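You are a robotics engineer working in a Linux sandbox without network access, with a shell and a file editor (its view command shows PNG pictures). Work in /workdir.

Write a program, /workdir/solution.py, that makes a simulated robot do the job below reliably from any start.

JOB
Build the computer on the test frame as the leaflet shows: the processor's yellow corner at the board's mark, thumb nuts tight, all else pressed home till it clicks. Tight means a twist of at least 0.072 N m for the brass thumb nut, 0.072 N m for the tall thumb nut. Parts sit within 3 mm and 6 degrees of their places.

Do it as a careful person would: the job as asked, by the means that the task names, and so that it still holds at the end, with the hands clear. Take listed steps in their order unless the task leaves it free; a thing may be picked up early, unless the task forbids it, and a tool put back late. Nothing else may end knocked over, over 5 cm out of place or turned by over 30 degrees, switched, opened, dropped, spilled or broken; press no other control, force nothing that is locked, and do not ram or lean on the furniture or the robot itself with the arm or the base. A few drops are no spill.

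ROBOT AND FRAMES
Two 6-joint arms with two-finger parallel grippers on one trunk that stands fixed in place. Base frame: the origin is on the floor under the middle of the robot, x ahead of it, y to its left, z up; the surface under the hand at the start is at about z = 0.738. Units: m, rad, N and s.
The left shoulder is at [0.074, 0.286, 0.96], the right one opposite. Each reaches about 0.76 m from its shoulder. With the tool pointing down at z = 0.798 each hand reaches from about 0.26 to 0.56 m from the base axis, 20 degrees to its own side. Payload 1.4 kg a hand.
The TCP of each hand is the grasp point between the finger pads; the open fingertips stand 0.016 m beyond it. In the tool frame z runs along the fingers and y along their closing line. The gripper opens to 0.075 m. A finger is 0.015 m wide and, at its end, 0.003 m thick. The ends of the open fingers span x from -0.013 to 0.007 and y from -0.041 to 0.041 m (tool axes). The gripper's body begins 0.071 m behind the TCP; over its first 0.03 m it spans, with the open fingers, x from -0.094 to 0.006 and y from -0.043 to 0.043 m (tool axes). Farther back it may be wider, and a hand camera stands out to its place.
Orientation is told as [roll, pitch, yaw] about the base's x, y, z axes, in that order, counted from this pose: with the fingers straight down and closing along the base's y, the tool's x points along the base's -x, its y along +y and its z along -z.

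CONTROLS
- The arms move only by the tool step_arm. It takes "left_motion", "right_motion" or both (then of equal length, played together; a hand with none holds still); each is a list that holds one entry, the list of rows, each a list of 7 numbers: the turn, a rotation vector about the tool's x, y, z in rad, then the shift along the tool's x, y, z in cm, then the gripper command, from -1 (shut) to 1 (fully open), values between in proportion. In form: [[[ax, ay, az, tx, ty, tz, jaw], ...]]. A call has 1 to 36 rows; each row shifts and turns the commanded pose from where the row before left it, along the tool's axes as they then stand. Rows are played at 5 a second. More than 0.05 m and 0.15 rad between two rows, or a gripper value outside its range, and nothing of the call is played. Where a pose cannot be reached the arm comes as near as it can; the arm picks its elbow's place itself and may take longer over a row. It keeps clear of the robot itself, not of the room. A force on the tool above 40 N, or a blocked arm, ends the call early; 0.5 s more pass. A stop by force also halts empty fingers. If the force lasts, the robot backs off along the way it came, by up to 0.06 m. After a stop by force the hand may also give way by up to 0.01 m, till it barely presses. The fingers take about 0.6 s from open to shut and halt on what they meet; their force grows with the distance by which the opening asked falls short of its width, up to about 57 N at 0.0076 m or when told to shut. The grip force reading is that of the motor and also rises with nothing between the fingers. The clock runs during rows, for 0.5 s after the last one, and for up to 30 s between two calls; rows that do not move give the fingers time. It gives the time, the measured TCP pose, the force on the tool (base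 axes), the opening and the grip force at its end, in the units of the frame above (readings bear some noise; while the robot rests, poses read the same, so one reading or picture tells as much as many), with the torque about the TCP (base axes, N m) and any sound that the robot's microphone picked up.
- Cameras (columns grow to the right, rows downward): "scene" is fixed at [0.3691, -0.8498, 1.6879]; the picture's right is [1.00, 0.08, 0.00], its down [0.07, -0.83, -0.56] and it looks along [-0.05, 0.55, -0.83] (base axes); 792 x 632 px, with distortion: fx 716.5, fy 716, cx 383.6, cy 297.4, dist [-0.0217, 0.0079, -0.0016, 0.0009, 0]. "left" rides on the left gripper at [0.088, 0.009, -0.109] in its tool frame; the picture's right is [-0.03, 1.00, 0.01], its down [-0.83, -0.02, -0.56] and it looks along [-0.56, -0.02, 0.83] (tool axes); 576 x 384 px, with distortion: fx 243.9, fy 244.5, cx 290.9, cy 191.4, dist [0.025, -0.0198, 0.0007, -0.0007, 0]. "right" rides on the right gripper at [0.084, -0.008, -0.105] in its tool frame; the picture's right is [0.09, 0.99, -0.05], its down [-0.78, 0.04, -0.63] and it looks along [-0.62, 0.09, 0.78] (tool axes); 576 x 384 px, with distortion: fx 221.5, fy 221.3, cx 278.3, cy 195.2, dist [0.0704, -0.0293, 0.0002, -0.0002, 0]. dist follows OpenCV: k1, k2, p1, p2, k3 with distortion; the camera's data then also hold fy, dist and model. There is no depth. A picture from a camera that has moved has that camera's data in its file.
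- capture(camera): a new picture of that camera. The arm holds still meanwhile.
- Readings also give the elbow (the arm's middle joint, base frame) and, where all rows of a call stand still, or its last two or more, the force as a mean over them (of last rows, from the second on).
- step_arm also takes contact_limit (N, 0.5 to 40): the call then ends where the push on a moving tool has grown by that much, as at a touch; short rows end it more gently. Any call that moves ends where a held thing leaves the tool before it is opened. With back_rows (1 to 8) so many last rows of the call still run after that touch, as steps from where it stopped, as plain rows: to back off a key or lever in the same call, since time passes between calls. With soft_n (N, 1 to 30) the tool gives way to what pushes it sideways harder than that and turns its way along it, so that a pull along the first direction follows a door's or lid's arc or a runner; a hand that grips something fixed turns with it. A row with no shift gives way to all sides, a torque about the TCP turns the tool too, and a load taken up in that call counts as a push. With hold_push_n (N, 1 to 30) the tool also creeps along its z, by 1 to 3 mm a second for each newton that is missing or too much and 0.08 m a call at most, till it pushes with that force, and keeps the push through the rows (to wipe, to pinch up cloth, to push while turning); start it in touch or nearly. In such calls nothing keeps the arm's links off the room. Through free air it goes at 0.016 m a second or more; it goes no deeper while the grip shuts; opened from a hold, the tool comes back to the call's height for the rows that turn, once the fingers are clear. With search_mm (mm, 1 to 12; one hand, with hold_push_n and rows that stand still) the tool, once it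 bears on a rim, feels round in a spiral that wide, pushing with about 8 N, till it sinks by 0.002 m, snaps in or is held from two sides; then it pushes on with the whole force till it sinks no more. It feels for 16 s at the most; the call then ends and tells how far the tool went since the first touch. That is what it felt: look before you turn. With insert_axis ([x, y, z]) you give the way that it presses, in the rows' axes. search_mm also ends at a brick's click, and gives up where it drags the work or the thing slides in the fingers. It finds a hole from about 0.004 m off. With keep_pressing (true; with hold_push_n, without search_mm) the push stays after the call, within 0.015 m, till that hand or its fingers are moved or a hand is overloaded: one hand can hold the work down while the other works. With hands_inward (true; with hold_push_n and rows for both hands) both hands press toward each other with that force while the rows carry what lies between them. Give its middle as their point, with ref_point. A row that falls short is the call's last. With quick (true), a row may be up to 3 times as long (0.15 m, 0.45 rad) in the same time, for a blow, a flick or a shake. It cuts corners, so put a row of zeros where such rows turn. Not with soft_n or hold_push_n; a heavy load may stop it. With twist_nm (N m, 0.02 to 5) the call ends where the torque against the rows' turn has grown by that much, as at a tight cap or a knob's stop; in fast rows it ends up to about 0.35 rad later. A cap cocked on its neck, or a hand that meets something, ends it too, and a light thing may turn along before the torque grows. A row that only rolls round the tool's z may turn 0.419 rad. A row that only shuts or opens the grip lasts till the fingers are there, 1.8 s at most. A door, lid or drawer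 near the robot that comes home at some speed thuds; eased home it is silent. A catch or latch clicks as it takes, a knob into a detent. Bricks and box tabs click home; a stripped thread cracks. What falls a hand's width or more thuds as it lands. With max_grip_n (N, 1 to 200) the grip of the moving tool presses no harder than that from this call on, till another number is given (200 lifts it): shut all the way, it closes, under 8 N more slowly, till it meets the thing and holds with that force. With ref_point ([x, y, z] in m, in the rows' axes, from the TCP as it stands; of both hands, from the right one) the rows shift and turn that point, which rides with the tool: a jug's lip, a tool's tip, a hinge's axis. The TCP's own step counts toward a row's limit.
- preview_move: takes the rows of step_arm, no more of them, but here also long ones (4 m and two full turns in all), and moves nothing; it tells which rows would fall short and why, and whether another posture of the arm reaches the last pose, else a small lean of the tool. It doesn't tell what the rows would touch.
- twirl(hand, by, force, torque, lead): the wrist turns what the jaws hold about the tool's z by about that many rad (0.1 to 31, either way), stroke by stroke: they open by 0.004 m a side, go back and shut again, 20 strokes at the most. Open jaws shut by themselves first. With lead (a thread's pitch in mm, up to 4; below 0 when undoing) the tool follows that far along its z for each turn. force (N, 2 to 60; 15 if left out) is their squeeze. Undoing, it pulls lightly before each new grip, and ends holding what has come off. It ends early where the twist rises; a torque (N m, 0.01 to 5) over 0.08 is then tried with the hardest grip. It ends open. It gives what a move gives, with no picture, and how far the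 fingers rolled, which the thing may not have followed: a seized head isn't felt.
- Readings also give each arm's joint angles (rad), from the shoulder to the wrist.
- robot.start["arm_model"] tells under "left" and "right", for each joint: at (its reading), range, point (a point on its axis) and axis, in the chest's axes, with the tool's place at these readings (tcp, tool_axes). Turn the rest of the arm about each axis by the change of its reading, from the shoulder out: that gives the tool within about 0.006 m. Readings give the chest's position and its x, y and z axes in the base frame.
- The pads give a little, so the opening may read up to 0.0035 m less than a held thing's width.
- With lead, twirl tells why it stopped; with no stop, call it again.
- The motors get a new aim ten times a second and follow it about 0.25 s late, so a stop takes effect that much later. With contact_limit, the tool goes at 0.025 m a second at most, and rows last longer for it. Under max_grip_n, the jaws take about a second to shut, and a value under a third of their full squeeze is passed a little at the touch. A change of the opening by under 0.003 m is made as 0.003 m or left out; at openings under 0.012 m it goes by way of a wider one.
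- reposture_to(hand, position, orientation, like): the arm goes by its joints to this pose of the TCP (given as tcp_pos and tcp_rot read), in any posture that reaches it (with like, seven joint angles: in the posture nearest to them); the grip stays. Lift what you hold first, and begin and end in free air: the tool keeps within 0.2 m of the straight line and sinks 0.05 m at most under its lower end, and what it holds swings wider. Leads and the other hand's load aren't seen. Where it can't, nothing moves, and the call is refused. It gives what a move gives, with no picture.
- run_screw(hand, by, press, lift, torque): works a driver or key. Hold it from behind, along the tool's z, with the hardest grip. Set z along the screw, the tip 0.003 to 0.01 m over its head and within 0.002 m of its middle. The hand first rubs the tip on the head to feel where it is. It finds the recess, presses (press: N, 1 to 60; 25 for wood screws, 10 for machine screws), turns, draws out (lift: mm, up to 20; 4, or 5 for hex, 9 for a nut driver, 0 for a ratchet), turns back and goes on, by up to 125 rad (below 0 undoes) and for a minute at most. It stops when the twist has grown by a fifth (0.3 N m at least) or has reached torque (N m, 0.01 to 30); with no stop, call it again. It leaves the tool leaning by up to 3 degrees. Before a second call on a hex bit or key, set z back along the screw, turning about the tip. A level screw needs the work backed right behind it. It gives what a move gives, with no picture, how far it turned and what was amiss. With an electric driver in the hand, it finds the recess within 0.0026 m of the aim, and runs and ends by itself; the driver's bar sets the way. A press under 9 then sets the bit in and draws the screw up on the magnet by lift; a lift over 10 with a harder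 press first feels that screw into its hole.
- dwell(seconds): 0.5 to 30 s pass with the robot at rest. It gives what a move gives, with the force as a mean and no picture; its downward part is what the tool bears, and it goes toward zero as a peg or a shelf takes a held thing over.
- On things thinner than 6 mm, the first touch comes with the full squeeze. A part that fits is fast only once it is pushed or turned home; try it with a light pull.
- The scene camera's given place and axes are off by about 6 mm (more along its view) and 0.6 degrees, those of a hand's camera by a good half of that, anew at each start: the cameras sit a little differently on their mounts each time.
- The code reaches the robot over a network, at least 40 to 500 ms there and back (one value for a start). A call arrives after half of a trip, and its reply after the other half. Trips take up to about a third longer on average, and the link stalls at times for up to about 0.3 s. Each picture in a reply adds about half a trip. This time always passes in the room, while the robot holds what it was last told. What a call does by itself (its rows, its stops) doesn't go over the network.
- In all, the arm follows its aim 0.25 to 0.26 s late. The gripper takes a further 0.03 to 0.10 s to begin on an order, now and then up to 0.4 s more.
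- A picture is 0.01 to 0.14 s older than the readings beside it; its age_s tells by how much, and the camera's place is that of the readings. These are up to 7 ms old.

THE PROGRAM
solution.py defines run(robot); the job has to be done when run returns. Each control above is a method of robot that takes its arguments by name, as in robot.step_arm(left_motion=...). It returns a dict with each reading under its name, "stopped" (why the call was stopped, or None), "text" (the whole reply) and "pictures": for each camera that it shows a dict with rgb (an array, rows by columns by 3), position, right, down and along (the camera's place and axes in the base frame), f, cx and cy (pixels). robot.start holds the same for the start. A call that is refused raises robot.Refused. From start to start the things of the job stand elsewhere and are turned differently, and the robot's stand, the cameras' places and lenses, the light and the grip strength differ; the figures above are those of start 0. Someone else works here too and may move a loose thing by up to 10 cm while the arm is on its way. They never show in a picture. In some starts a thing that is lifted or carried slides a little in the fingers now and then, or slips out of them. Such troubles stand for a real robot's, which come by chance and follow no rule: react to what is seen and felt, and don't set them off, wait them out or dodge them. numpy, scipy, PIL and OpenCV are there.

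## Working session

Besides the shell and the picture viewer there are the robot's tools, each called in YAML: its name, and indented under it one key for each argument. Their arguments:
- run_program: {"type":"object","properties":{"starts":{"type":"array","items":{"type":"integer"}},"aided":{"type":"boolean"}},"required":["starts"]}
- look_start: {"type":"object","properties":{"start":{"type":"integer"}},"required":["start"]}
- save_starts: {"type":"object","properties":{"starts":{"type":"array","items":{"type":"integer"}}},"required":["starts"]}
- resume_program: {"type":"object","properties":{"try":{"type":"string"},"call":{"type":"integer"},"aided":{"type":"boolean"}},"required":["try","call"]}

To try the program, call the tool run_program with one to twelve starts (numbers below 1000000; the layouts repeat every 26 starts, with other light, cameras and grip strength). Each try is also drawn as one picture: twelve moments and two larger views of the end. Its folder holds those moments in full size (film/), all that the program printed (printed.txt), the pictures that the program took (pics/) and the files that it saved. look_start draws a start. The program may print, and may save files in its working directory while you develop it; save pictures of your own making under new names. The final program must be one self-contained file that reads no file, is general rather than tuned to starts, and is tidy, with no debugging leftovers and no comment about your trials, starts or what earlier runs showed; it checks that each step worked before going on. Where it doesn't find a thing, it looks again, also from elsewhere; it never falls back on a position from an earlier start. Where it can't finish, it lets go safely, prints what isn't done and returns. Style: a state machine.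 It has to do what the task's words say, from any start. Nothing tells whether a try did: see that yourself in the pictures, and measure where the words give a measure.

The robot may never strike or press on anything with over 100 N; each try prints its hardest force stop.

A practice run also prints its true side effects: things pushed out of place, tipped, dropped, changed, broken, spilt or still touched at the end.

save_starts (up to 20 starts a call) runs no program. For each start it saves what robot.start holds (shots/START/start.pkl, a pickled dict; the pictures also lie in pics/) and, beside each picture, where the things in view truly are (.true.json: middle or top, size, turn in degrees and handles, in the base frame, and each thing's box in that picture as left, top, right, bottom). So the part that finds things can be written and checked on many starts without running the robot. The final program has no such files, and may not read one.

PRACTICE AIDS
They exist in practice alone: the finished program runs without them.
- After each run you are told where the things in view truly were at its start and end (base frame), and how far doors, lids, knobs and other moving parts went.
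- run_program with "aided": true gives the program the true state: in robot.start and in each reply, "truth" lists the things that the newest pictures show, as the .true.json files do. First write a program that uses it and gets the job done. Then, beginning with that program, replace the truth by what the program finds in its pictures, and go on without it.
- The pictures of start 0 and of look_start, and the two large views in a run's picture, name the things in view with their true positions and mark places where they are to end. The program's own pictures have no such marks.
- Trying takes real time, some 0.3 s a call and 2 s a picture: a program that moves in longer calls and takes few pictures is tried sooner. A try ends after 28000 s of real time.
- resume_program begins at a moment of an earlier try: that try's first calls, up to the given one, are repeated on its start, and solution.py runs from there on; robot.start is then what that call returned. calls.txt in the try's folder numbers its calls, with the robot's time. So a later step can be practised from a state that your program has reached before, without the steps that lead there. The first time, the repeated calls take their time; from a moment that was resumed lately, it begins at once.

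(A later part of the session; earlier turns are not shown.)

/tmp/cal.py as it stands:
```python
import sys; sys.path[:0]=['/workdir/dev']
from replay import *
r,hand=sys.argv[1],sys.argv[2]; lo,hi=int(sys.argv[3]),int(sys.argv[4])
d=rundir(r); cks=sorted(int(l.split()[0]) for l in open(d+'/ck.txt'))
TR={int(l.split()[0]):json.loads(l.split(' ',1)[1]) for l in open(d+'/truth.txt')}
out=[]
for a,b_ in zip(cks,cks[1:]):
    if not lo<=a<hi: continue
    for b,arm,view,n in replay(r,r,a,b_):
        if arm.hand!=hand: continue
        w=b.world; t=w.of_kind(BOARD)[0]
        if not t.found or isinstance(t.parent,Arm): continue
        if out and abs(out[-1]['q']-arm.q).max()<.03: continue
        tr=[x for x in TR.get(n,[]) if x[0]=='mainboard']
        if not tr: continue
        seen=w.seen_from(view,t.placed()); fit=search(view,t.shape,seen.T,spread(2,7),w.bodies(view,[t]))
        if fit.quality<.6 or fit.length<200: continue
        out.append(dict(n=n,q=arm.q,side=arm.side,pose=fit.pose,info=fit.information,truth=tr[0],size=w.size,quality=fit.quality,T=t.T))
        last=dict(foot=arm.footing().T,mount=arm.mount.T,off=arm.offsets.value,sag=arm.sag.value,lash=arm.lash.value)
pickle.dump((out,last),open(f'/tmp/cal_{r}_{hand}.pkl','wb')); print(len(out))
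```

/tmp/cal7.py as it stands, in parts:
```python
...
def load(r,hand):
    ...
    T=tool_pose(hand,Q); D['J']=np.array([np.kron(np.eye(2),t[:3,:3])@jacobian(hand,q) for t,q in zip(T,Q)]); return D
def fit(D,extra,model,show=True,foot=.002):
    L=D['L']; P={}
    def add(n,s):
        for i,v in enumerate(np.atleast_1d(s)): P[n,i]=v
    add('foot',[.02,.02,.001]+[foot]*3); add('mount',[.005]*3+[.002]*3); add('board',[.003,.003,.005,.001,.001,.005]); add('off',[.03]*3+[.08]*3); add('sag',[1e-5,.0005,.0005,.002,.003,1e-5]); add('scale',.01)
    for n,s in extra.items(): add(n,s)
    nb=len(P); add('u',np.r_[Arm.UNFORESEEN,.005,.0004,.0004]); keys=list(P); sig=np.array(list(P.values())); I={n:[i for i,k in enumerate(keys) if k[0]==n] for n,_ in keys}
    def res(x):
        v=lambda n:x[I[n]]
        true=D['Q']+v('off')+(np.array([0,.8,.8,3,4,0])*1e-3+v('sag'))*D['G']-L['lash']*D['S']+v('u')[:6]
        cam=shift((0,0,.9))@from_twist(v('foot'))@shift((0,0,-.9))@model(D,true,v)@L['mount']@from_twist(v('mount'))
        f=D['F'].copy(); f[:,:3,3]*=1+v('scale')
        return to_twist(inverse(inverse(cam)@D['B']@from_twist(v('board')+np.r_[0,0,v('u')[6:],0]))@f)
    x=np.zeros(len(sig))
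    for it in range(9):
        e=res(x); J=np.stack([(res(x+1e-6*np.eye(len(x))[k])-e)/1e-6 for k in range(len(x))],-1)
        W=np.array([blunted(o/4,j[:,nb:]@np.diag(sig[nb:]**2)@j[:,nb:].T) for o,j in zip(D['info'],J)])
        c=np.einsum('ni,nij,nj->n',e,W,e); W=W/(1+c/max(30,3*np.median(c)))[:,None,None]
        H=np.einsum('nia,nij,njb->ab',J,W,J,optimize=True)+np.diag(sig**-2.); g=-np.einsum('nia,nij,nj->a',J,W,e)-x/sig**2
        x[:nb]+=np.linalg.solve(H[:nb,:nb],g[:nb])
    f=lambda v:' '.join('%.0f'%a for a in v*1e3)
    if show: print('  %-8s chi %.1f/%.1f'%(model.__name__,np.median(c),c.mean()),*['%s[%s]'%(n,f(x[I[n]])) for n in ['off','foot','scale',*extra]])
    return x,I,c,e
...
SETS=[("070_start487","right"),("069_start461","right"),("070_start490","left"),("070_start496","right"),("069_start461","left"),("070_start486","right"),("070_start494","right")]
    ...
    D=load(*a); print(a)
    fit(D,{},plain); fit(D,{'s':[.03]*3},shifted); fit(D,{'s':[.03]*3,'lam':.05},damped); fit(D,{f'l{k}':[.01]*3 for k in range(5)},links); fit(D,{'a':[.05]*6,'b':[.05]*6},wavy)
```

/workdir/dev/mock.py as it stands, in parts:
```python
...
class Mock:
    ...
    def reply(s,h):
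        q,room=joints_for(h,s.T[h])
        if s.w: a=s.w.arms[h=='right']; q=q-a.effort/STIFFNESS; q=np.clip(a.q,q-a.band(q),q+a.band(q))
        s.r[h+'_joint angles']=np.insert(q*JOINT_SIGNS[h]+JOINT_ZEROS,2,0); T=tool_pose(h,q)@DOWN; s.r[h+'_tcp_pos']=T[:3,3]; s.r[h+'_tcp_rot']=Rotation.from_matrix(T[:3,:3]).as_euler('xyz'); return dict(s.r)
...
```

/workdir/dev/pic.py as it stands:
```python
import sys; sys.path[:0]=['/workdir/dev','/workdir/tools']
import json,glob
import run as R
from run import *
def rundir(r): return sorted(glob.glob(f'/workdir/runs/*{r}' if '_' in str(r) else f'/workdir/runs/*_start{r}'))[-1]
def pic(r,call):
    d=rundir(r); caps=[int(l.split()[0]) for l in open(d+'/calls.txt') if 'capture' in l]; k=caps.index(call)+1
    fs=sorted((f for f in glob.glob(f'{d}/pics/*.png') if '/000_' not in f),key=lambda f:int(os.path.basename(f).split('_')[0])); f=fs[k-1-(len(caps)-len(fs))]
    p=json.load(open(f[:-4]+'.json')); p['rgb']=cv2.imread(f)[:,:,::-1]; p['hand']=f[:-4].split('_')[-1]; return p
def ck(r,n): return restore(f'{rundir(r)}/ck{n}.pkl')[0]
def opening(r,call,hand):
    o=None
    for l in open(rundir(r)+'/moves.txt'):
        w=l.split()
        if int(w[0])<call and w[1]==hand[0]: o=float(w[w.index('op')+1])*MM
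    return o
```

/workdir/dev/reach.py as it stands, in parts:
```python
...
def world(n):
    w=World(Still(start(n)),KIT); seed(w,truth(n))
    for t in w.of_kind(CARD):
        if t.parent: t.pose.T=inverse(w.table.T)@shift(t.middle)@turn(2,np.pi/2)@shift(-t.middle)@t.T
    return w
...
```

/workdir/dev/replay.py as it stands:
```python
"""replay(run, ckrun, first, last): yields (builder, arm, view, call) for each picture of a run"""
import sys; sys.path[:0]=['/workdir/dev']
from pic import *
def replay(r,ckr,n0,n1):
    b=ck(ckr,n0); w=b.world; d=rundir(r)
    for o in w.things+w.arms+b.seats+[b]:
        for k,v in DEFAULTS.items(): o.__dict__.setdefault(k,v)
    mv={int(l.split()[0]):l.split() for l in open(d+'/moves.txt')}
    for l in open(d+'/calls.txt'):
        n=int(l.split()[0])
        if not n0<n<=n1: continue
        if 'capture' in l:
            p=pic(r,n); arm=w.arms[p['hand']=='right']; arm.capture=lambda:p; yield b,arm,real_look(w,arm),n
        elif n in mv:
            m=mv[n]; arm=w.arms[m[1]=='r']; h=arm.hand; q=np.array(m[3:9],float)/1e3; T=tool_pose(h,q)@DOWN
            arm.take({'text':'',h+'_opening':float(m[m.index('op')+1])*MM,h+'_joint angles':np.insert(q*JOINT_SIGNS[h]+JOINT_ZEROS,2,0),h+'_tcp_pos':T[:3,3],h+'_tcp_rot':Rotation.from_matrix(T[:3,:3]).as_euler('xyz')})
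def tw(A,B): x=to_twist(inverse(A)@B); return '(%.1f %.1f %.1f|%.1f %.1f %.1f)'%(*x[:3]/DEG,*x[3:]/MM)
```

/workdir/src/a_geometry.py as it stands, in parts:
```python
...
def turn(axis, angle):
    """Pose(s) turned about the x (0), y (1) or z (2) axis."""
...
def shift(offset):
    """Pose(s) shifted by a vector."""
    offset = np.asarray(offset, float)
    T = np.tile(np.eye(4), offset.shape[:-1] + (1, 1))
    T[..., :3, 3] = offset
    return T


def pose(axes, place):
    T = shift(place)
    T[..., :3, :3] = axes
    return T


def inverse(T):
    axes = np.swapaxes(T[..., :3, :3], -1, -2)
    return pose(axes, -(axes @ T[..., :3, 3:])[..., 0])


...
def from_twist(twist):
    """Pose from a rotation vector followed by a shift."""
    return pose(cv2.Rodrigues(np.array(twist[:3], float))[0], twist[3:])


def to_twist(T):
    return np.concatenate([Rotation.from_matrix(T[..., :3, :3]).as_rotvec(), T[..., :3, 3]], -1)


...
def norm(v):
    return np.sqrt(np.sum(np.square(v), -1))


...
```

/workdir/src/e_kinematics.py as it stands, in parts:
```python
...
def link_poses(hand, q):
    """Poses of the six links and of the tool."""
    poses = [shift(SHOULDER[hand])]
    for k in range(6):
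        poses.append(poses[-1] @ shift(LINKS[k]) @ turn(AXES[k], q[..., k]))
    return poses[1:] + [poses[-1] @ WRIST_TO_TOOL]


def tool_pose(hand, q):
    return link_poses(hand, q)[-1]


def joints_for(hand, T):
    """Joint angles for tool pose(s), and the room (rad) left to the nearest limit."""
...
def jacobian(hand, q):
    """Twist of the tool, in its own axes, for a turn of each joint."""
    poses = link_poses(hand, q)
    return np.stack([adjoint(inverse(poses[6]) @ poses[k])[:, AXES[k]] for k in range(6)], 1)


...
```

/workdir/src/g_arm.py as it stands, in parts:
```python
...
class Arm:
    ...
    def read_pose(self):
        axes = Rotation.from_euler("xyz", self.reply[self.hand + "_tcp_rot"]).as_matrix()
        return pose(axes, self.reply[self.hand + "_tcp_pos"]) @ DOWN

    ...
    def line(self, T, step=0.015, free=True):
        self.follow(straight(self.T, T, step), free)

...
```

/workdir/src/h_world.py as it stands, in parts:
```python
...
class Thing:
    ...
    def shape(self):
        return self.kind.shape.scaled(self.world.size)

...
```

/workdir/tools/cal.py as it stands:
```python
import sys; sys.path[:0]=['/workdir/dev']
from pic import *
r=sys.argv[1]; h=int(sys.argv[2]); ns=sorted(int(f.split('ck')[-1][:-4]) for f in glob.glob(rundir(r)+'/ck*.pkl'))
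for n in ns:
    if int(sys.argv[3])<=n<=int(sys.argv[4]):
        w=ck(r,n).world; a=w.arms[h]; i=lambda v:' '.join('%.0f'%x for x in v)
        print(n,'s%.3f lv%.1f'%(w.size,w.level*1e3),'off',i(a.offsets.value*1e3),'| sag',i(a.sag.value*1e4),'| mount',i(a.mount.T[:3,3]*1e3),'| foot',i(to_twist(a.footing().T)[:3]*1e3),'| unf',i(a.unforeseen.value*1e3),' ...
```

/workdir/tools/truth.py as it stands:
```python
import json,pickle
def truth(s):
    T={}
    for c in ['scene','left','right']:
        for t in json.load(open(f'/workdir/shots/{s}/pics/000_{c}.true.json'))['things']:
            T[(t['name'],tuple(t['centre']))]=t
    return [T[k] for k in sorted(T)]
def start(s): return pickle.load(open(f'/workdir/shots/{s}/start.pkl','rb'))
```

```bash
cd /workdir && sed -i "s/for k in range(5)},links/for k in range(6)},links/" /tmp/cal7.py && python /tmp/cal7.py
```

```text
('070_start487', 'right')
  plain    chi 10.6/19.7 off[11 3 87 -180 15 -4] foot[3 -2 -0 -3 -5 1] scale[-27]
  shifted  chi 10.9/19.3 off[14 10 78 -179 15 -4] foot[3 -3 0 -0 -0 0] scale[-25] s[-3 -8 10]
  damped   chi 14.8/21.6 off[16 -1 90 -188 19 -5] foot[-1 -3 0 2 4 3] scale[-28] s[-2 -10 -12] lam[-38]
  links    chi 5.9/10.4 off[2 -15 11 -99 21 -0] foot[8 -14 -0 -0 -1 -0] scale[-8] l0[-10 -17 -10] l1[11 3 -10] l2[-11 3 11] l3[-6 3 -13] l4[2 3 3] l5[2 -1 6]
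  wavy     chi 7.1/11.9 off[39 -17 140 -203 24 5] foot[-0 -14 0 0 -1 0] scale[-33] a[-65 -31 -22 -8 2 -4] b[-123 -23 -16 -1 6 -3]
('069_start461', 'right')
  plain    chi 16.7/28.4 off[7 17 54 -158 10 -9] foot[5 1 -1 -6 -4 2] scale[-13]
  shifted  chi 16.8/28.3 off[1 23 51 -159 10 -9] foot[6 1 -0 -0 -0 0] scale[-13] s[-10 -2 17]
  damped   chi 17.3/33.1 off[-4 37 28 -148 14 -4] foot[11 -14 0 4 3 3] scale[-8] s[-20 -7 -10] lam[2]
  links    chi 9.7/22.2 off[-7 -5 9 -96 12 -5] foot[6 1 0 0 0 -0] scale[-40] l0[2 4 -2] l1[6 2 -2] l2[-6 2 -2] l3[-11 2 -13] l4[1 2 -3] l5[1 2 8]
  wavy     chi 12.4/18.5 off[10 51 81 -179 14 -6] foot[8 -15 -0 -1 3 0] scale[-35] a[-10 -58 -41 -41 -11 -3] b[-24 -42 -4 -3 62 10]
('070_start490', 'left')
  plain    chi 7.6/16.9 off[-7 13 -15 78 25 -43] foot[-4 -20 -1 13 -3 -1] scale[4]
  shifted  chi 7.7/17.0 off[-5 11 -14 78 25 -43] foot[-4 -21 -0 0 -0 -0] scale[4] s[14 -5 -4]
  damped   chi 32.3/45.4 off[-9 0 8 67 25 -43] foot[-6 -25 1 -7 3 -2] scale[-8] s[27 -6 7] lam[-23]
  links    chi 8.8/15.4 off[-4 4 4 70 26 -44] foot[-5 -20 -0 1 -0 -0] scale[-15] l0[22 -5 -4] l1[2 0 -4] l2[0 0 -5] l3[-7 0 1] l4[0 0 2] l5[0 -1 1]
  wavy     chi 8.3/12.4 off[-10 17 -18 71 25 -42] foot[-5 -23 -1 13 -2 0] scale[5] a[1 4 3 6 -6 1] b[-4 15 -35 10 1 0]
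('070_start496', 'right')
  plain    chi 4.9/6.2 off[15 -14 18 -85 -13 -57] foot[-8 -19 -1 -9 -4 -0] scale[0]
  shifted  chi 4.6/6.2 off[8 -11 13 -84 -13 -57] foot[-8 -20 0 -0 -0 -0] scale[1] s[-13 -3 -3]
  damped   chi 5.0/5.7 off[14 -5 9 -84 -14 -56] foot[-2 -23 -0 -1 1 1] scale[4] s[-12 -7 -10] lam[7]
  links    chi 4.8/5.4 off[8 -6 -3 -69 -16 -55] foot[-7 -19 -0 -0 -0 -0] scale[-4] l0[-9 -0 -4] l1[-0 0 -4] l2[-2 0 1] l3[-4 0 -4] l4[0 0 0] l5[0 1 2]
  wavy     chi 4.7/5.0 off[12 6 33 -91 -13 -56] foot[-2 -24 -0 -6 -2 -1] scale[-11] a[6 -13 -17 -2 -3 -1] b[16 -11 2 -5 3 3]
('069_start461', 'left')
  plain    chi 3.0/3.6 off[-4 4 7 -44 24 22] foot[-1 -17 0 -7 -1 0] scale[-1]
  shifted  chi 3.0/3.6 off[-3 4 7 -44 24 22] foot[-2 -18 -0 -0 -0 0] scale[-1] s[-8 -1 1]
  damped   chi 2.9/3.6 off[-6 5 7 -45 24 22] foot[-2 -18 0 -0 -0 -0] scale[-1] s[-7 0 4] lam[-24]
  links    chi 2.4/3.4 off[-6 4 -0 -37 24 23] foot[-2 -18 0 -0 -0 0] scale[2] l0[-8 -1 1] l1[-3 0 1] l2[2 0 1] l3[2 0 -2] l4[-0 0 -1] l5[-0 0 1]
  wavy     chi 2.6/3.3 off[-5 3 4 -46 25 23] foot[-3 -20 1 -7 -1 0] scale[0] a[-1 7 3 -3 -7 -0] b[4 6 -4 3 3 1]
```

```bash
cd /workdir && cat > /tmp/cal8.py <<'E'
import sys; sys.path[:0]=['/tmp']
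from cal7 import *
ims=[]
for a in SETS[:5]:
    D=load(*a); L=D['L']; Q=D['Q']
    T=inverse(shift((0,0,.9))@turn(1,-.018)@shift((0,0,-.9)))@D['B']@inverse(D['F'])@inverse(L['mount']); R=tool_pose(D['hand'],Q); A=turn(2,Q[:,0])[:,:3,:3]
    d=np.einsum('ni,nij->nj',(T-R)[:,:3,3],A)*1e3
    M=tool_pose(D['hand'],Q+L['off']*[0,0,0,1,1,1]+np.array([0,.8,.8,3,4,0])*1e-3*D['G']); m=np.einsum('ni,nij->nj',(M-R)[:,:3,3],A)*1e3
    ro=np.einsum('ni,nij->nj',to_twist(pose(T[:,:3,:3],0*d)@inverse(pose(M[:,:3,:3],0*d)))[:,:3],A)*1e3
    im=np.full((240,1600,3),255,np.uint8)
    for col,(n,X,Y) in enumerate((('d-m vs q0',Q[:,0],d-m),('d-m vs q2',Q[:,2],d-m),('d-m vs pitch',Q[:,1:4].sum(1),d-m),('rot vs q2',Q[:,2],ro))):
        cv2.line(im,(400*col,120),(400*col+390,120),(200,200,200)); cv2.putText(im,'%s %s %.2f..%.2f (+-30)'%(a[0][-3:]+a[1][0],n,X.min(),X.max()),(400*col+5,15),0,.5,(0,0,0))
        for x,y in zip((X-X.min())/np.ptp(X)*360+20+400*col,Y):
            for v,c in zip(y,((0,0,255),(0,160,0),(255,0,0))): cv2.circle(im,(int(x),int(120-v*4)),2,c,-1)
    ims.append(im)
cv2.imwrite('v/a.png',np.vstack(ims))
E
python /tmp/cal8.py
```

```text
(no output)
```

View /workdir/v/a.png

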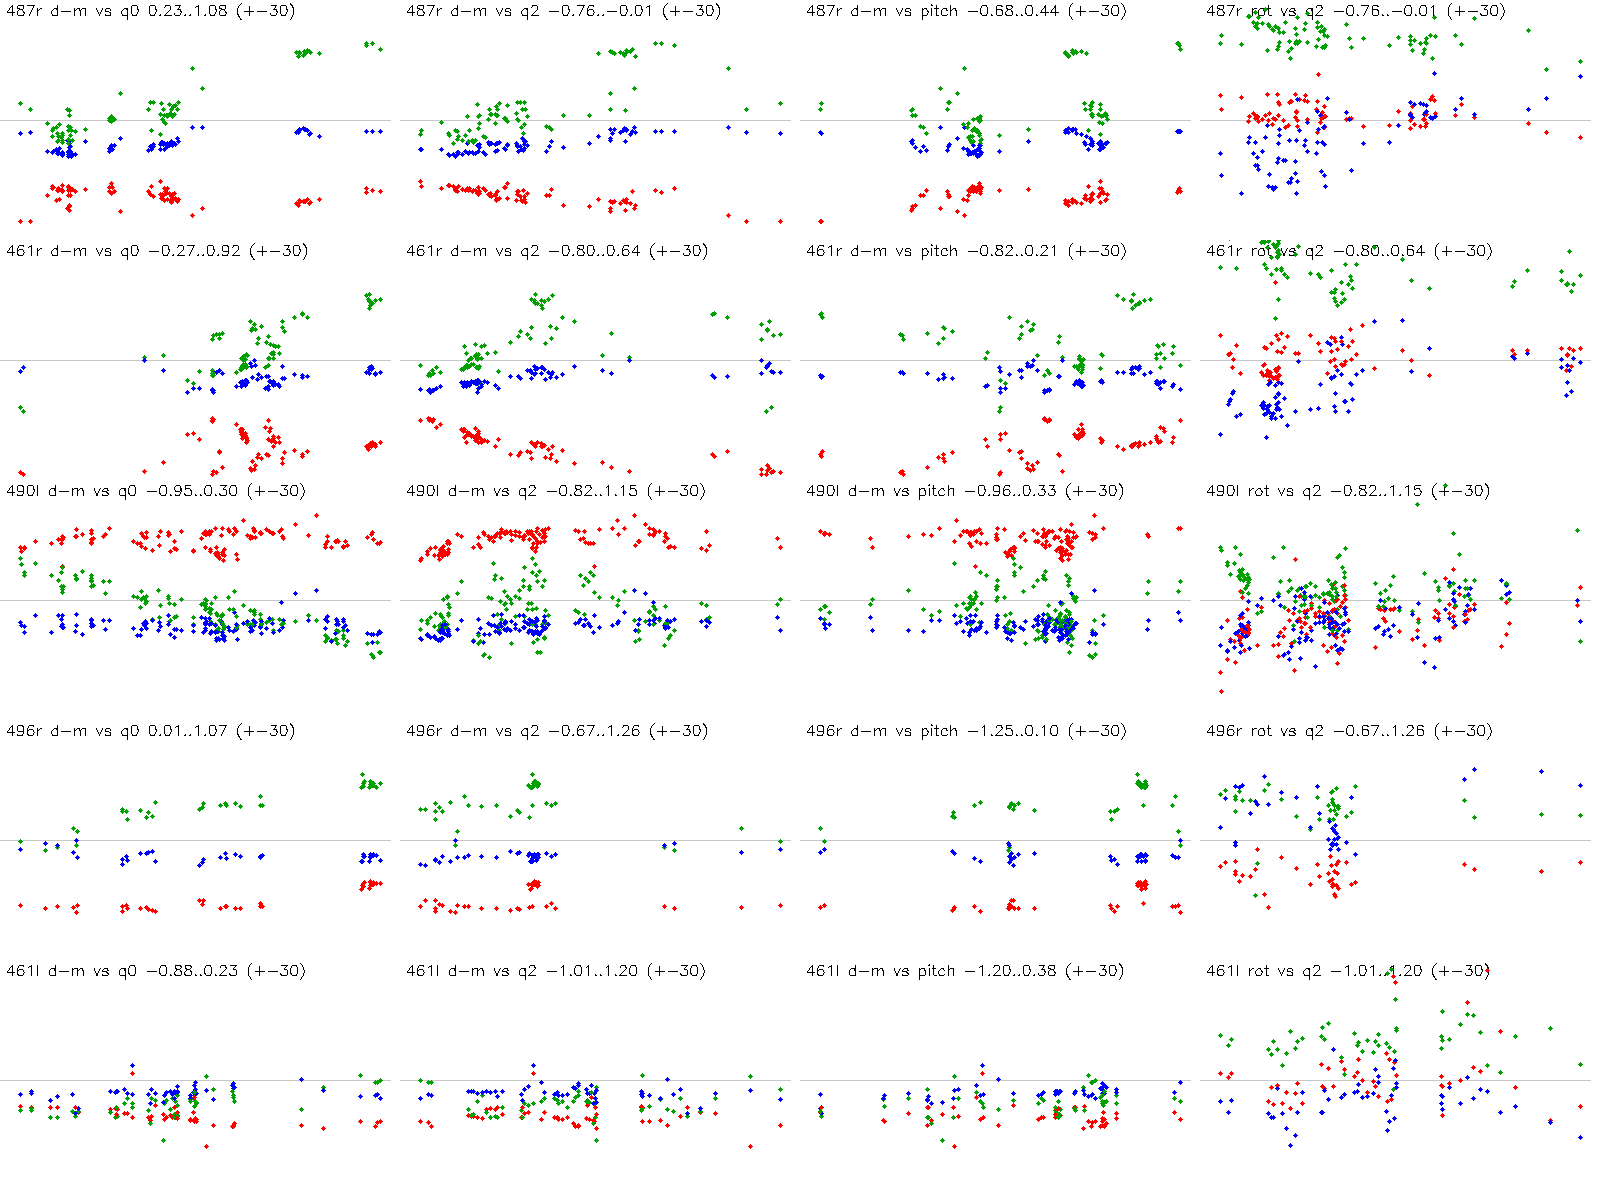

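```bash
cd /workdir && cat > /tmp/cal9.py <<'E'
import sys; sys.path[:0]=['/tmp']
from cal7 import *
def JW(hand,q):
    P=link_poses(hand,q); p=P[6][:,:3,3]
    return np.stack([np.c_[P[k][:,:3,AXES[k]],np.cross(P[k][:,:3,AXES[k]],p-P[k][:,:3,3])] for k in range(6)],-1),p
def make(at):
    def m(D,t,v):
        w=np.r_[[.3*np.exp(v('w')[0])]*3,1,1,1]; lam=.04*np.exp(v('lam')[0]); q=D['Q']; out=t
        for it in range(4 if at=='true' else 1):
            J,p=JW(D['hand'],{'true':out,'read':q,'mid':t}[at]); J=J*w[:,None]
            xi=np.c_[np.broadcast_to(v('r'),p.shape),v('s')+np.cross(v('r'),p-[.45,0,.8])]*w
            out=t+np.einsum('nij,ni->nj',J,np.linalg.solve(J@J.transpose(0,2,1)+lam**2*np.eye(6),xi[...,None])[...,0])
        return tool_pose(D['hand'],out)
    m.__name__=at; return m
if __name__=='__main__':
  d=rundir('070_start487'); ms=[]
  for l in list(open(d+'/ck.txt'))[::3]:
    a=ck('070_start487',int(l.split()[0])).world.arms[1]; q=(np.delete(a.reply["right_joint angles"],2)-JOINT_ZEROS)*JOINT_SIGNS['right']; ms.append((q[2].round(2),(norm((tool_pose('right',q)-a.read_pose())[:3,3])*1e3).round(1)))
  print(*['%.2f:%.1f'%m for m in sorted(ms)])
  for a in SETS[:4]:
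    D=load(*a); print(a)
    for at in 'read','mid','true': fit(D,{'s':[.03]*3,'r':[.02]*3,'lam':.7,'w':.7},make(at),foot=.0005)
E
python /tmp/cal9.py
```

```text
-0.59:0.5 -0.58:0.4 -0.58:0.7 -0.57:0.1 -0.57:0.3 -0.55:0.4 -0.55:0.5 -0.55:0.7 -0.55:0.9 -0.54:0.6 -0.53:0.3 -0.38:0.4 -0.36:0.3 -0.31:0.3 -0.11:0.5 -0.00:0.9 0.23:0.8 0.26:0.2 0.26:0.2 0.26:0.2 0.26:0.2 0.26:0.6 0.26:0.6 0.28:0.3 0.39:0.4
('070_start487', 'right')
  read     chi 32.6/45.6 off[51 11 98 -206 20 -5] foot[34 -13 -0 -0 0 -0] scale[-35] s[13 -22 16] r[-37 14 -33] lam[559] w[295]
  mid      chi 5155.2/4919.1 off[141 -69 74 -116 31 -6] foot[10 -73 -1 -1 -1 0] scale[-31] s[75 -65 -84] r[-23 64 -121] lam[2820] w[-159]
  true     chi 51.6/61.5 off[23 25 74 -196 23 -5] foot[50 -18 1 0 0 -0] scale[-31] s[1 -16 24] r[-53 14 -10] lam[617] w[745]
('069_start461', 'right')
  read     chi 1477.2/1649.7 off[1 46 34 -157 11 -5] foot[-17 -5 -0 -0 -0 0] scale[-5] s[-13 -2 17] r[33 -7 -8] lam[-439] w[-1213]
  mid      chi 12.2/25.1 off[16 39 20 -145 12 -4] foot[15 16 0 0 0 0] scale[0] s[-12 -15 22] r[-2 -19 -21] lam[442] w[899]
  true     chi 1194.6/1243.4 off[14 32 40 -160 15 -2] foot[-3 -82 -0 -0 -0 0] scale[-4] s[-16 -8 -32] r[12 73 -25] lam[41] w[-421]
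('070_start490', 'left')
  read     chi 6.4/9.8 off[-5 2 13 64 25 -43] foot[-2 -45 1 -1 0 -0] scale[-13] s[21 -6 3] r[-4 21 -6] lam[-210] w[1225]
  mid      chi 6.3/10.5 off[-6 -2 11 65 25 -42] foot[-26 -31 1 -1 0 -0] scale[-13] s[21 -3 -1] r[20 12 -4] lam[-240] w[1543]
  true     chi 6.1/10.4 off[-4 0 13 60 24 -42] foot[-20 -22 0 -0 0 -0] scale[-8] s[19 -3 5] r[16 3 -8] lam[75] w[1273]
('070_start496', 'right')
  read     chi 5.3/5.7 off[10 -5 9 -83 -14 -56] foot[-9 -12 -0 -0 0 0] scale[5] s[-13 -4 -4] r[7 -11 4] lam[-90] w[113]
  mid      chi 5.1/5.8 off[8 -8 8 -81 -14 -56] foot[-12 -16 -0 -0 0 0] scale[5] s[-15 -4 -6] r[9 -5 3] lam[-110] w[128]
  true     chi 4.8/5.7 off[9 -7 9 -83 -13 -56] foot[-10 -14 -0 -0 0 0] scale[7] s[-14 -5 -0] r[7 -8 4] lam[-467] w[-318]
```

```bash
cd /workdir && cat dev/truth.py; cat > /tmp/sz.py <<'E'
import sys; sys.path[:0]=['/workdir/dev']
from pic import *
from truth import truth
for d in sorted(glob.glob('/workdir/runs/070_*')+glob.glob('/workdir/runs/069_*'),key=lambda d:int(d[-3:])%26):
    r=d.split('/')[-1]; ns=[int(l.split()[0]) for l in open(d+'/ck.txt')]; n=int(r[-3:])
    t=[t for t in truth(n%26) if t['name']=='test frame'][0]
    print(n,n%26,'%.3f %.3f'%(ck(r,ns[1]).world.size,ck(r,ns[-1]).world.size),t['size'],end=' | ')
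print(np.ptp(FRAME.shape.corners,axis=0) if hasattr(FRAME.shape,'corners') else '')
E
python /tmp/sz.py
```

```text
494 0 0.945 0.946 [0.199, 0.189, 0.035] | 496 2 0.985 0.985 [0.207, 0.197, 0.037] | 444 2 0.984 0.986 [0.207, 0.197, 0.037] | 445 3 0.943 0.944 [0.199, 0.189, 0.035] | 498 4 0.959 0.958 [0.202, 0.192, 0.036] | 446 4 0.958 0.961 [0.202, 0.192, 0.036] | 501 7 0.940 0.940 [0.198, 0.188, 0.035] | 475 7 0.941 0.942 [0.198, 0.188, 0.035] | 477 9 0.974 0.974 [0.204, 0.194, 0.036] | 451 9 0.970 0.973 [0.204, 0.194, 0.036] | 480 12 0.924 0.925 [0.195, 0.185, 0.034] | 454 12 0.923 0.925 [0.195, 0.185, 0.034] | 482 14 0.940 0.938 [0.197, 0.188, 0.035] | 456 14 0.940 0.940 [0.197, 0.188, 0.035] | 486 18 0.996 0.997 [0.209, 0.199, 0.037] | 460 18 0.996 0.997 [0.209, 0.199, 0.037] | 487 19 0.970 0.970 [0.204, 0.195, 0.036] | 461 19 0.973 0.974 [0.204, 0.195, 0.036] | 488 20 0.927 0.925 [0.194, 0.185, 0.034] | 462 20 0.925 0.924 [0.194, 0.185, 0.034] | 490 22 0.928 0.930 [0.195, 0.186, 0.034] | 464 22 0.927 0.930 [0.195, 0.186, 0.034] | 493 25 0.943 0.947 [0.198, 0.189, 0.035] | 467 25 0.946 0.947 [0.198, 0.189, 0.035] | [0.21   0.199  0.0355]cat: dev/truth.py: No such file or directory
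```

```bash
cd /workdir && cat > /tmp/cal8.py <<'E'
import sys; sys.path[:0]=['/tmp']
from cal7 import *
ims=[]
for a in SETS[:4]:
    D=load(*a); L=D['L']; Q=D['Q']; h=D['hand']
    T=D['B']@inverse(D['F'])@inverse(L['mount']); base=Q+L['off']*[0,0,0,1,1,1]+np.array([0,.8,.8,3,4,0])*1e-3*D['G']
    act=joints_for(h,T)[0]-base
    tilt=shift((0,0,.9))@turn(1,-.018)@shift((0,0,-.9)); R=tool_pose(h,Q); X=shift((L['off'][3]*.23,0,-.004))@tilt@R
    pre=np.array([np.linalg.solve(jacobian(h,q),t) for q,t in zip(Q,to_twist(inverse(R)@X))])
    im=np.full((280,1600,3),255,np.uint8)
    for col in range(4):
        x,y=pre[:,col],act[:,col]; lo,hi=min(x.min(),y.min(),0),max(x.max(),y.max(),0)
        cv2.line(im,(400*col+20,270),(400*col+380,20),(200,200,200)); cv2.putText(im,'%s j%d %.3f..%.3f'%(a[0][-3:]+a[1][0],col,lo,hi),(400*col+5,15),0,.5,(0,0,0))
        for u,v in zip(x,y): cv2.circle(im,(int(400*col+20+360*(u-lo)/(hi-lo)),int(270-250*(v-lo)/(hi-lo))),2,(0,0,255),-1)
    ims.append(im)
cv2.imwrite('v/a.png',np.vstack(ims))
E
python /tmp/cal8.py
```

```text
(no output)
```

View /workdir/v/a.png

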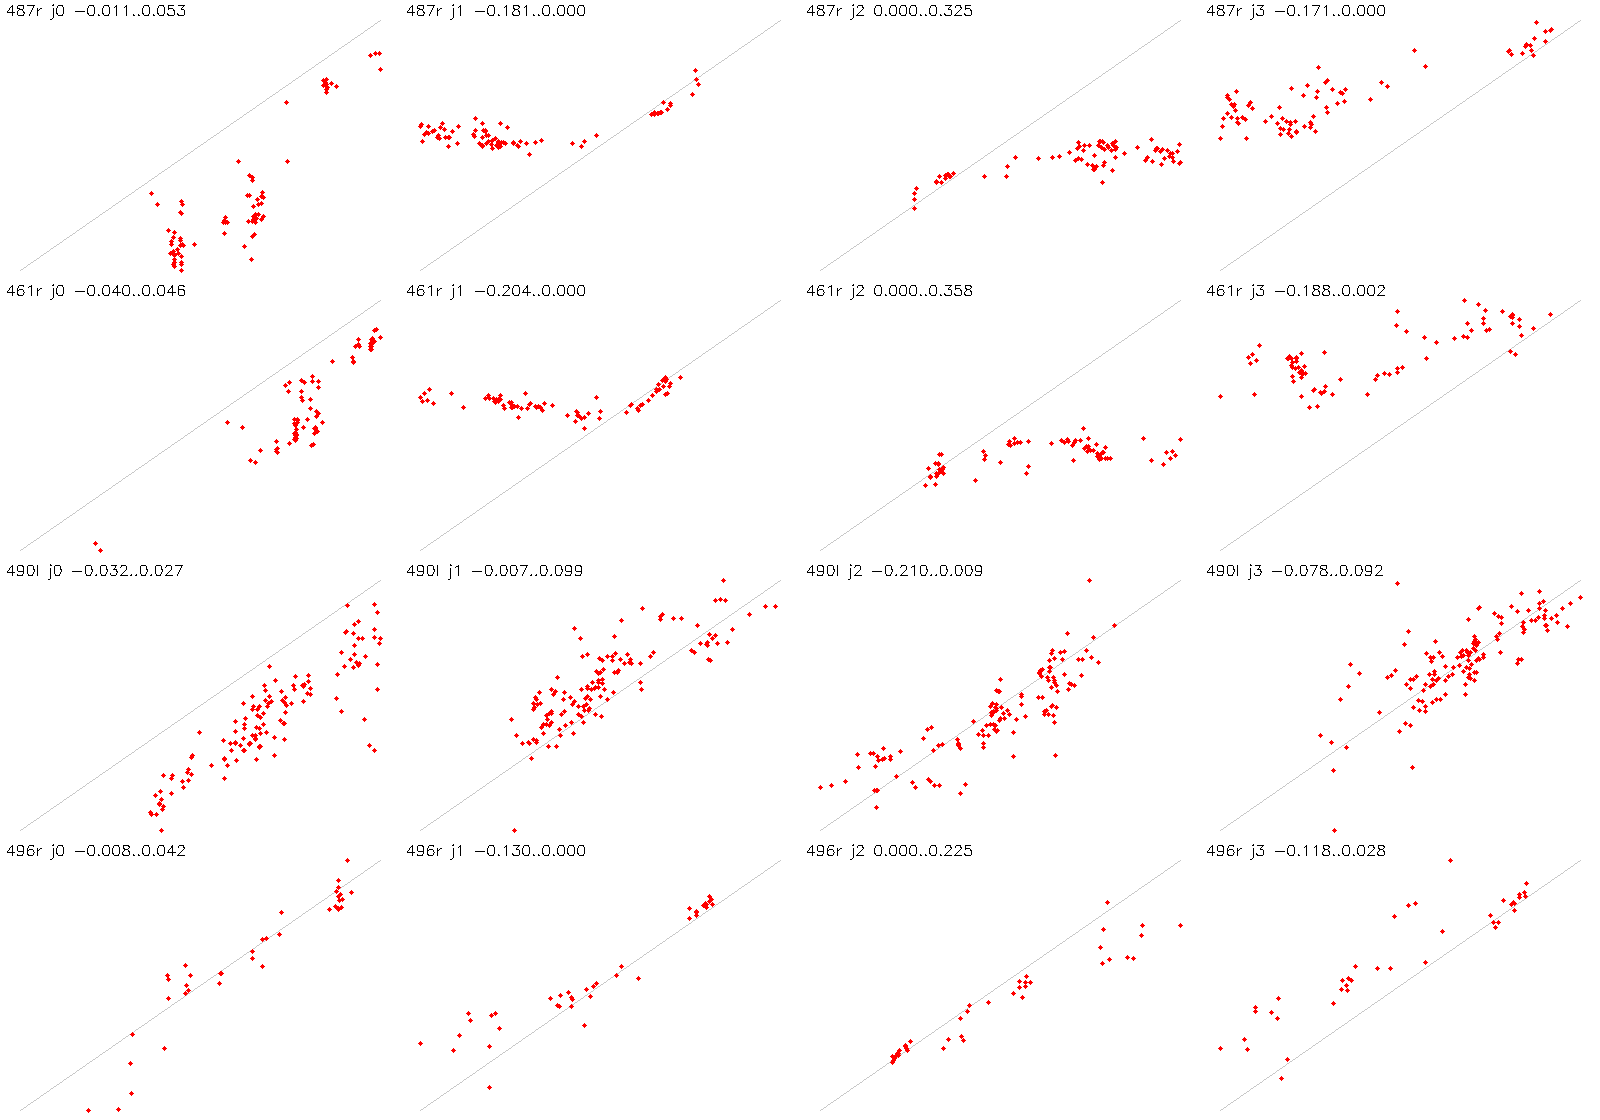

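```bash
cd /workdir && sed -i "s/add('scale',.01)/add('scale',.002)/; s/add('foot',\[.02,.02,.001\]+\[foot\]\*3)/add('foot',[tilt,tilt,.001]+[foot]*3)/; s/show=True,foot=.002/show=True,foot=.002,tilt=.02/; s/    x=np.zeros(len(sig))/    x=np.zeros(len(sig)); x[I['off'][3:]]=L['off'][3:]/; s/x\[:nb\]+=np.linalg.solve/x[:nb]+=.7*np.linalg.solve/; s/range(9)/range(12)/" /tmp/cal7.py && cat > /tmp/cal10.py <<'E'
import sys; sys.path[:0]=['/tmp']
from cal9 import *
def make(at,kind):
    def m(D,t,v):
        h=D['hand']; q=D['Q']; s=v('s')+(D['L']['off'][3]*.23,0,.004); r=v('r')+(0,-.018,0); p0=np.array([.45,0,.8])
        X=shift(p0+s)@from_twist(np.r_[r,0,0,0])@shift(-p0)
        if at=='exact': d=joints_for(h,X@tool_pose(h,q))[0]-q; d=(d+np.pi)%(2*np.pi)-np.pi
        else:
            d=0*q
            for it in range(1 if at=='read' else 5):
                J,p=JW(h,q if at=='read' else t+d if at=='true' else q+d); d=np.linalg.solve(J,np.c_[np.broadcast_to(r,p.shape),s+np.cross(r,p-p0)][...,None])[...,0]
                d=d*np.minimum(1,(.15+v('cap'))/abs(d).max(1) if kind=='max' else (.2+v('cap'))/norm(d))[:,None]
        d=d*np.minimum(1,(.15+v('cap'))/abs(d).max(1) if kind=='max' else (.2+v('cap'))/norm(d))[:,None]
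        return tool_pose(h,t+d)
    m.__name__=at+kind; return m
if __name__=='__main__':
  for a in SETS[:4]:
    D=load(*a); print(a)
    for at in 'read','true','exact':
        for kind in 'max','norm': fit(D,{'s':[.01]*3,'r':[.015]*3,'cap':.03},make(at,kind),foot=.0005,tilt=.002)
E
python /tmp/cal10.py | sed 's/foot\[[^]]*\] //'
```

```text
('070_start487', 'right')
  readmax  chi 3.1/3.9 off[-35 3 7 -103 24 6] scale[1] s[-4 11 8] r[1 -5 34] cap[-9]
  readnorm chi 3.3/4.0 off[-38 2 6 -103 23 5] scale[0] s[-6 12 8] r[1 -4 37] cap[-3]
  truemax  chi 3.1/4.0 off[-40 -3 24 -113 24 7] scale[3] s[-4 13 9] r[4 -6 39] cap[-29]
  truenorm chi 3.3/4.2 off[-46 -5 23 -114 24 7] scale[2] s[-7 14 10] r[4 -5 44] cap[-22]
  exactmax chi 3.2/4.0 off[-42 -1 21 -111 24 6] scale[2] s[-4 13 10] r[5 -8 43] cap[-29]
  exactnorm chi 3.3/4.2 off[-48 -3 21 -112 23 6] scale[1] s[-7 15 11] r[5 -8 48] cap[-19]
('069_start461', 'right')
  readmax  chi 3.6/5.7 off[-30 6 4 -104 20 -5] scale[-2] s[-3 10 6] r[2 3 25] cap[-5]
  readnorm chi 3.7/5.9 off[-33 5 6 -105 20 -5] scale[-3] s[-5 10 7] r[2 4 28] cap[-1]
  truemax  chi 3.5/5.9 off[-37 4 4 -105 19 -4] scale[2] s[-6 10 6] r[6 4 30] cap[-3]
  truenorm chi 4.0/6.3 off[-42 3 6 -106 19 -4] scale[2] s[-9 12 7] r[5 4 34] cap[6]
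  exactmax chi 3.4/5.8 off[-39 9 5 -106 18 -4] scale[0] s[-6 11 8] r[7 1 34] cap[-4]
  exactnorm chi 3.7/6.0 off[-44 9 6 -107 18 -5] scale[-0] s[-9 13 9] r[6 1 37] cap[7]
('070_start490', 'left')
  readmax  chi 4.9/7.6 off[-23 8 3 66 25 -42] scale[-3] s[8 3 2] r[-2 -5 13] cap[-1]
  readnorm chi 4.9/7.6 off[-22 9 3 66 25 -42] scale[-3] s[7 3 2] r[-2 -5 12] cap[-27]
  truemax  chi 5.1/8.0 off[-21 12 -3 69 25 -42] scale[2] s[4 2 0] r[0 -3 10] cap[-1]
  truenorm chi 5.1/7.9 off[-20 12 -3 69 25 -42] scale[2] s[4 2 -0] r[0 -3 9] cap[-27]
  exactmax chi 4.9/7.6 off[-19 12 1 67 25 -42] scale[-0] s[5 2 1] r[0 -4 9] cap[-1]
  exactnorm chi 4.9/7.6 off[-19 12 1 67 25 -42] scale[-0] s[5 2 1] r[0 -4 8] cap[-27]
('070_start496', 'right')
  readmax  chi 3.8/4.3 off[14 2 2 -76 -11 -57] scale[0] s[9 -5 5] r[-6 -11 -5] cap[-18]
  readnorm chi 3.7/4.3 off[14 2 2 -76 -11 -57] scale[0] s[9 -5 5] r[-5 -11 -5] cap[-24]
  truemax  chi 3.8/4.2 off[16 -2 -1 -72 -11 -56] scale[2] s[9 -7 8] r[-6 -10 -7] cap[-33]
  truenorm chi 3.8/4.2 off[16 -1 -1 -72 -11 -56] scale[3] s[9 -7 8] r[-6 -11 -7] cap[-42]
  exactmax chi 3.8/4.3 off[14 1 -0 -73 -11 -56] scale[2] s[9 -6 8] r[-5 -12 -5] cap[-26]
  exactnorm chi 3.8/4.3 off[14 1 -0 -73 -11 -56] scale[2] s[8 -6 8] r[-5 -12 -5] cap[-32]
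```

```bash
cd /workdir && (for s in 477 480 482 486 487 488 490 493 494 496 498 501; do for h in left right; do [ -f /tmp/cal_070_start${s}_$h.pkl ] || echo "070_start$s $h 70 2400"; done; done | OMP_NUM_THREADS=1 xargs -P2 -L1 python /tmp/cal.py 2>&1 | tail -3); cat > /tmp/cal11.py <<'E'
import sys; sys.path[:0]=['/tmp']
from cal9 import *
def m(D,t,v):
    h=D['hand']; J,p=JW(h,D['Q']); s=v('s')+(D['L']['off'][3]*.2,0,0); r=v('r')
    d=np.linalg.solve(J,np.c_[np.broadcast_to(r,p.shape),s+np.cross(r,p-SHOULDER[h]-(.36,0,-.16))][...,None])[...,0]
    return tool_pose(h,t+d*np.minimum(1,.1396/abs(d).max(1))[:,None]-v('lash')*D['S'])
R=[]
for f in sorted(glob.glob('/tmp/cal_0*.pkl')):
    r,h=f[9:-4].rsplit('_',1)
    try: D=load(r,h)
    except Exception: continue
    if len(D['Q'])<25: continue
    x,I,c,e=fit(D,{'s':[.015]*3,'r':[.02]*3,'lash':[.001]*6},m,False,foot=.0003,tilt=.001)
    x[I['s'][0]]+=D['L']['off'][3]*.2; x[I['sag']]+=np.array([0,.8,.8,3,4,0])*1e-3; x[I['lash']]+=D['L']['lash']
    R.append((r,h,{k:x[i] for k,i in I.items()})); g=lambda v,p='%4.0f':''.join(p%a for a in v*1e3)
    print(r[-3:],h[0],'%3d %.1f'%(len(c),np.median(c)),'off',g(x[I['off']],'%5.0f'),' s',g(x[I['s']]),' r',g(x[I['r']]),' sag',g(x[I['sag']][1:5],'%5.1f'),' lash',g(x[I['lash']],'%5.1f'),' bz',g(x[I['board']][5:]))
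pickle.dump(R,open('/tmp/calall.pkl','wb'))
E
python /tmp/cal11.py; grep -n "footing\|trunk\|\.offsets\|\.errors(\|\.base\.\(T\|placed\)\|arm\.q\|self\.q\b" src/[h-m]*.py | cut -c1-220
```

```text
99
13
110
461 l  52 2.3 off    -2    4    8  -44   23   22  s   -5  -2  10  r    1 -17  -4  sag   0.8  0.6  4.2  8.6  lash   2.3  0.5  0.2  0.2  1.6  0.6  bz    2
461 r  82 3.4 off   -30    5    6 -106   20   -5  s  -21   9   9  r    2 -13  26  sag   0.8  0.9  2.8  4.5  lash   1.6  0.3  0.4  0.4  0.8  0.7  bz   -0
477 l  47 4.0 off     6    5   -8  -27  -30  -18  s   -6   3   5  r    2 -11   1  sag   0.7  0.8  3.9  9.3  lash   2.7  0.9  0.1  0.4  0.9  0.5  bz   -1
477 r  64 5.2 off    -4    3   -1   50    0   22  s   14   1   3  r    1  -6   2  sag   0.3  0.7  4.7  7.4  lash   1.9  1.7  0.7  0.4  1.5  1.4  bz    1
480 l  53 3.1 off     5    3   -2    5  -15   19  s    4   2   3  r   -2 -20   1  sag   1.0  0.8  4.2  9.2  lash   2.8  0.8  0.4  0.5  1.3 -0.1  bz   -0
480 r  86 3.5 off    -2   14   -3   20   -3  -18  s    8   1   5  r    4 -20  -1  sag   0.5  1.2  3.7  7.6  lash   2.3  1.1  0.6  0.5  0.7  0.4  bz   -1
482 l  86 3.2 off    -7   -0    0    6   42   -6  s    3  -5   2  r   -4 -13   0  sag   0.7  0.6  3.8  6.6  lash   2.7  0.9  0.3  0.2  1.7  1.0  bz    0
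482 r  41 3.7 off     9   12   -4   28  -25   57  s   11   2   7  r   -3 -16  -3  sag   0.4  1.1  2.5  5.8  lash   2.5  1.4  0.4  0.3  0.3  1.1  bz    1
486 l  93 3.5 off     0   -7    6  -51    0  -40  s   -9  -2   2  r   -4  -8   1  sag   0.8  0.4  5.5  3.7  lash   2.3  0.6  0.1  0.2  1.7  0.9  bz   -1
486 r  33 2.5 off   -14   -4   -0   63   46   88  s   14  -0  -2  r   -8 -13  -6  sag   0.3  0.7  3.1  5.1  lash   2.7  1.4  0.5  0.1  0.7  1.1  bz    0
487 l  40 2.8 off    -2    5    9  -47   24   20  s   -5  -3  11  r    0 -17  -4  sag   0.7  0.7  4.3  7.6  lash   2.5  0.8  0.5  0.6  1.8  0.6  bz    3
487 r  81 3.0 off   -37    5    8 -104   24    5  s  -20  11  11  r    0 -22  35  sag   0.3  1.0  4.9  5.2  lash   1.2  0.1  0.1  0.4  0.6  1.0  bz    5
488 l 110 4.9 off    -7    3    2   16   23   16  s    8  -0   4  r   -2 -17  -3  sag   0.7  0.5  5.2  9.8  lash   2.5  0.9  0.0  0.2  0.8  0.4  bz    1
488 r 100 3.2 off    -2    4    6  -59  -11   36  s  -11   4   0  r   -6 -11  -4  sag   0.5  0.8  3.9  6.6  lash   2.3  0.6  0.1 -0.2  0.7  0.9  bz   -8
490 l 135 4.5 off   -23   10    2   67   25  -42  s   20   2   5  r   -4 -23  14  sag   0.7  0.7  5.6  5.8  lash   2.8  1.4  0.7  0.7  1.9  0.7  bz   -0
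493 l  42 3.3 off     4    3   10   50  -29    7  s   17   5   4  r    2 -20   0  sag   0.6  0.7  4.5  6.5  lash   2.5  1.3  0.5  0.6  1.0  0.4  bz    0
494 l  27 3.0 off     8   10   -4   43  -20   14  s   13   2   6  r    6 -19   2  sag   0.8  0.9  2.8  5.3  lash   2.8  1.1  0.0  0.5  1.0  0.3  bz    1
494 r  66 4.8 off     3   -4   -2   -0  -14   56  s    1   4   3  r   -1 -11  -1  sag   0.9  1.1  4.4  8.3  lash   2.2  0.7  0.8  1.1  1.1  0.5  bz    0
496 l 122 3.6 off     4    7   -8   12  -16  -21  s    3  -0   3  r   -0 -19   2  sag   0.8  1.0  4.3  8.4  lash   2.5  0.9  0.1  0.2  1.2  1.0  bz   -1
496 r  40 3.5 off    16    4    2  -77  -10  -57  s  -12  -6  10  r   -6 -29  -7  sag   0.9  1.1  4.2  5.2  lash   2.7  0.4  0.4 -0.4  1.9  0.8  bz    2
498 l  99 3.0 off    12   -4   -3  -28  -52  -49  s   -5   2   1  r    1  -9   4  sag   0.8  1.0  3.8  6.5  lash   2.5  0.5  0.1  0.1  1.0  0.9  bz   -1
498 r  58 2.8 off     9    0   -6   -5  -33    0  s    1   2   3  r    2 -16   3  sag   1.0  0.9  3.6  8.1  lash   2.7  0.7  0.1 -0.0  1.3  0.2  bz    0
501 l 110 3.4 off     1    2    0  -16    3  -41  s   -1  -2   6  r   -2 -15   2  sag   0.7  0.7  4.1  5.8  lash   2.4  0.8  0.3  0.1  1.0  0.7  bz    2
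src/h_world.py:114:        trunk = UnknownPose(self.belief, shift((0, 0, 0.9)), spread((0.7, 1, 0), 0))
src/h_world.py:115:        self.arms = [Arm(robot, hand, self.belief, trunk) for hand in SHOULDER]
src/i_motion.py:27:    return arm.footing().T @ link_poses(arm.hand, arm.angles(T))[2], np.array([[[-0.07, -0.08, -0.05], [0.32, 0.08, 0.13]]])
src/i_motion.py:139:    if norm(shadow(arm, np.linspace(arm.q, arm.angles(goal), 8))[:, None] - shadow(other, other.q)).min() < 0.27:
src/i_motion.py:170:    way = abs(angles - arm.q) @ np.array([0.3, 0.1, 0.1, 0.1, 0.3, 0.1]) + sum(3 * np.exp(-3 * norm(angles - q) ** 2) for q in arm.balked)
src/l_handling.py:310:    costs = 300 * np.tile(heights, len(spots)) + norm(arm.angles(hands) - arm.q)
src/l_handling.py:389:        return self.base.placed() @ self.world.sized(self.place) @ self.way
src/l_handling.py:616:    J = adjoint(pose(arm.T[:3, :3], -0.01 * arm.T[:3, 2])) @ jacobian(arm.hand, arm.q)
src/l_handling.py:618:    return -(likely @ J @ np.linalg.solve(J.T @ likely @ J + np.diag(0.5 * arm.band(arm.q) * STIFFNESS) ** 2, leads * STIFFNESS))[2]
```

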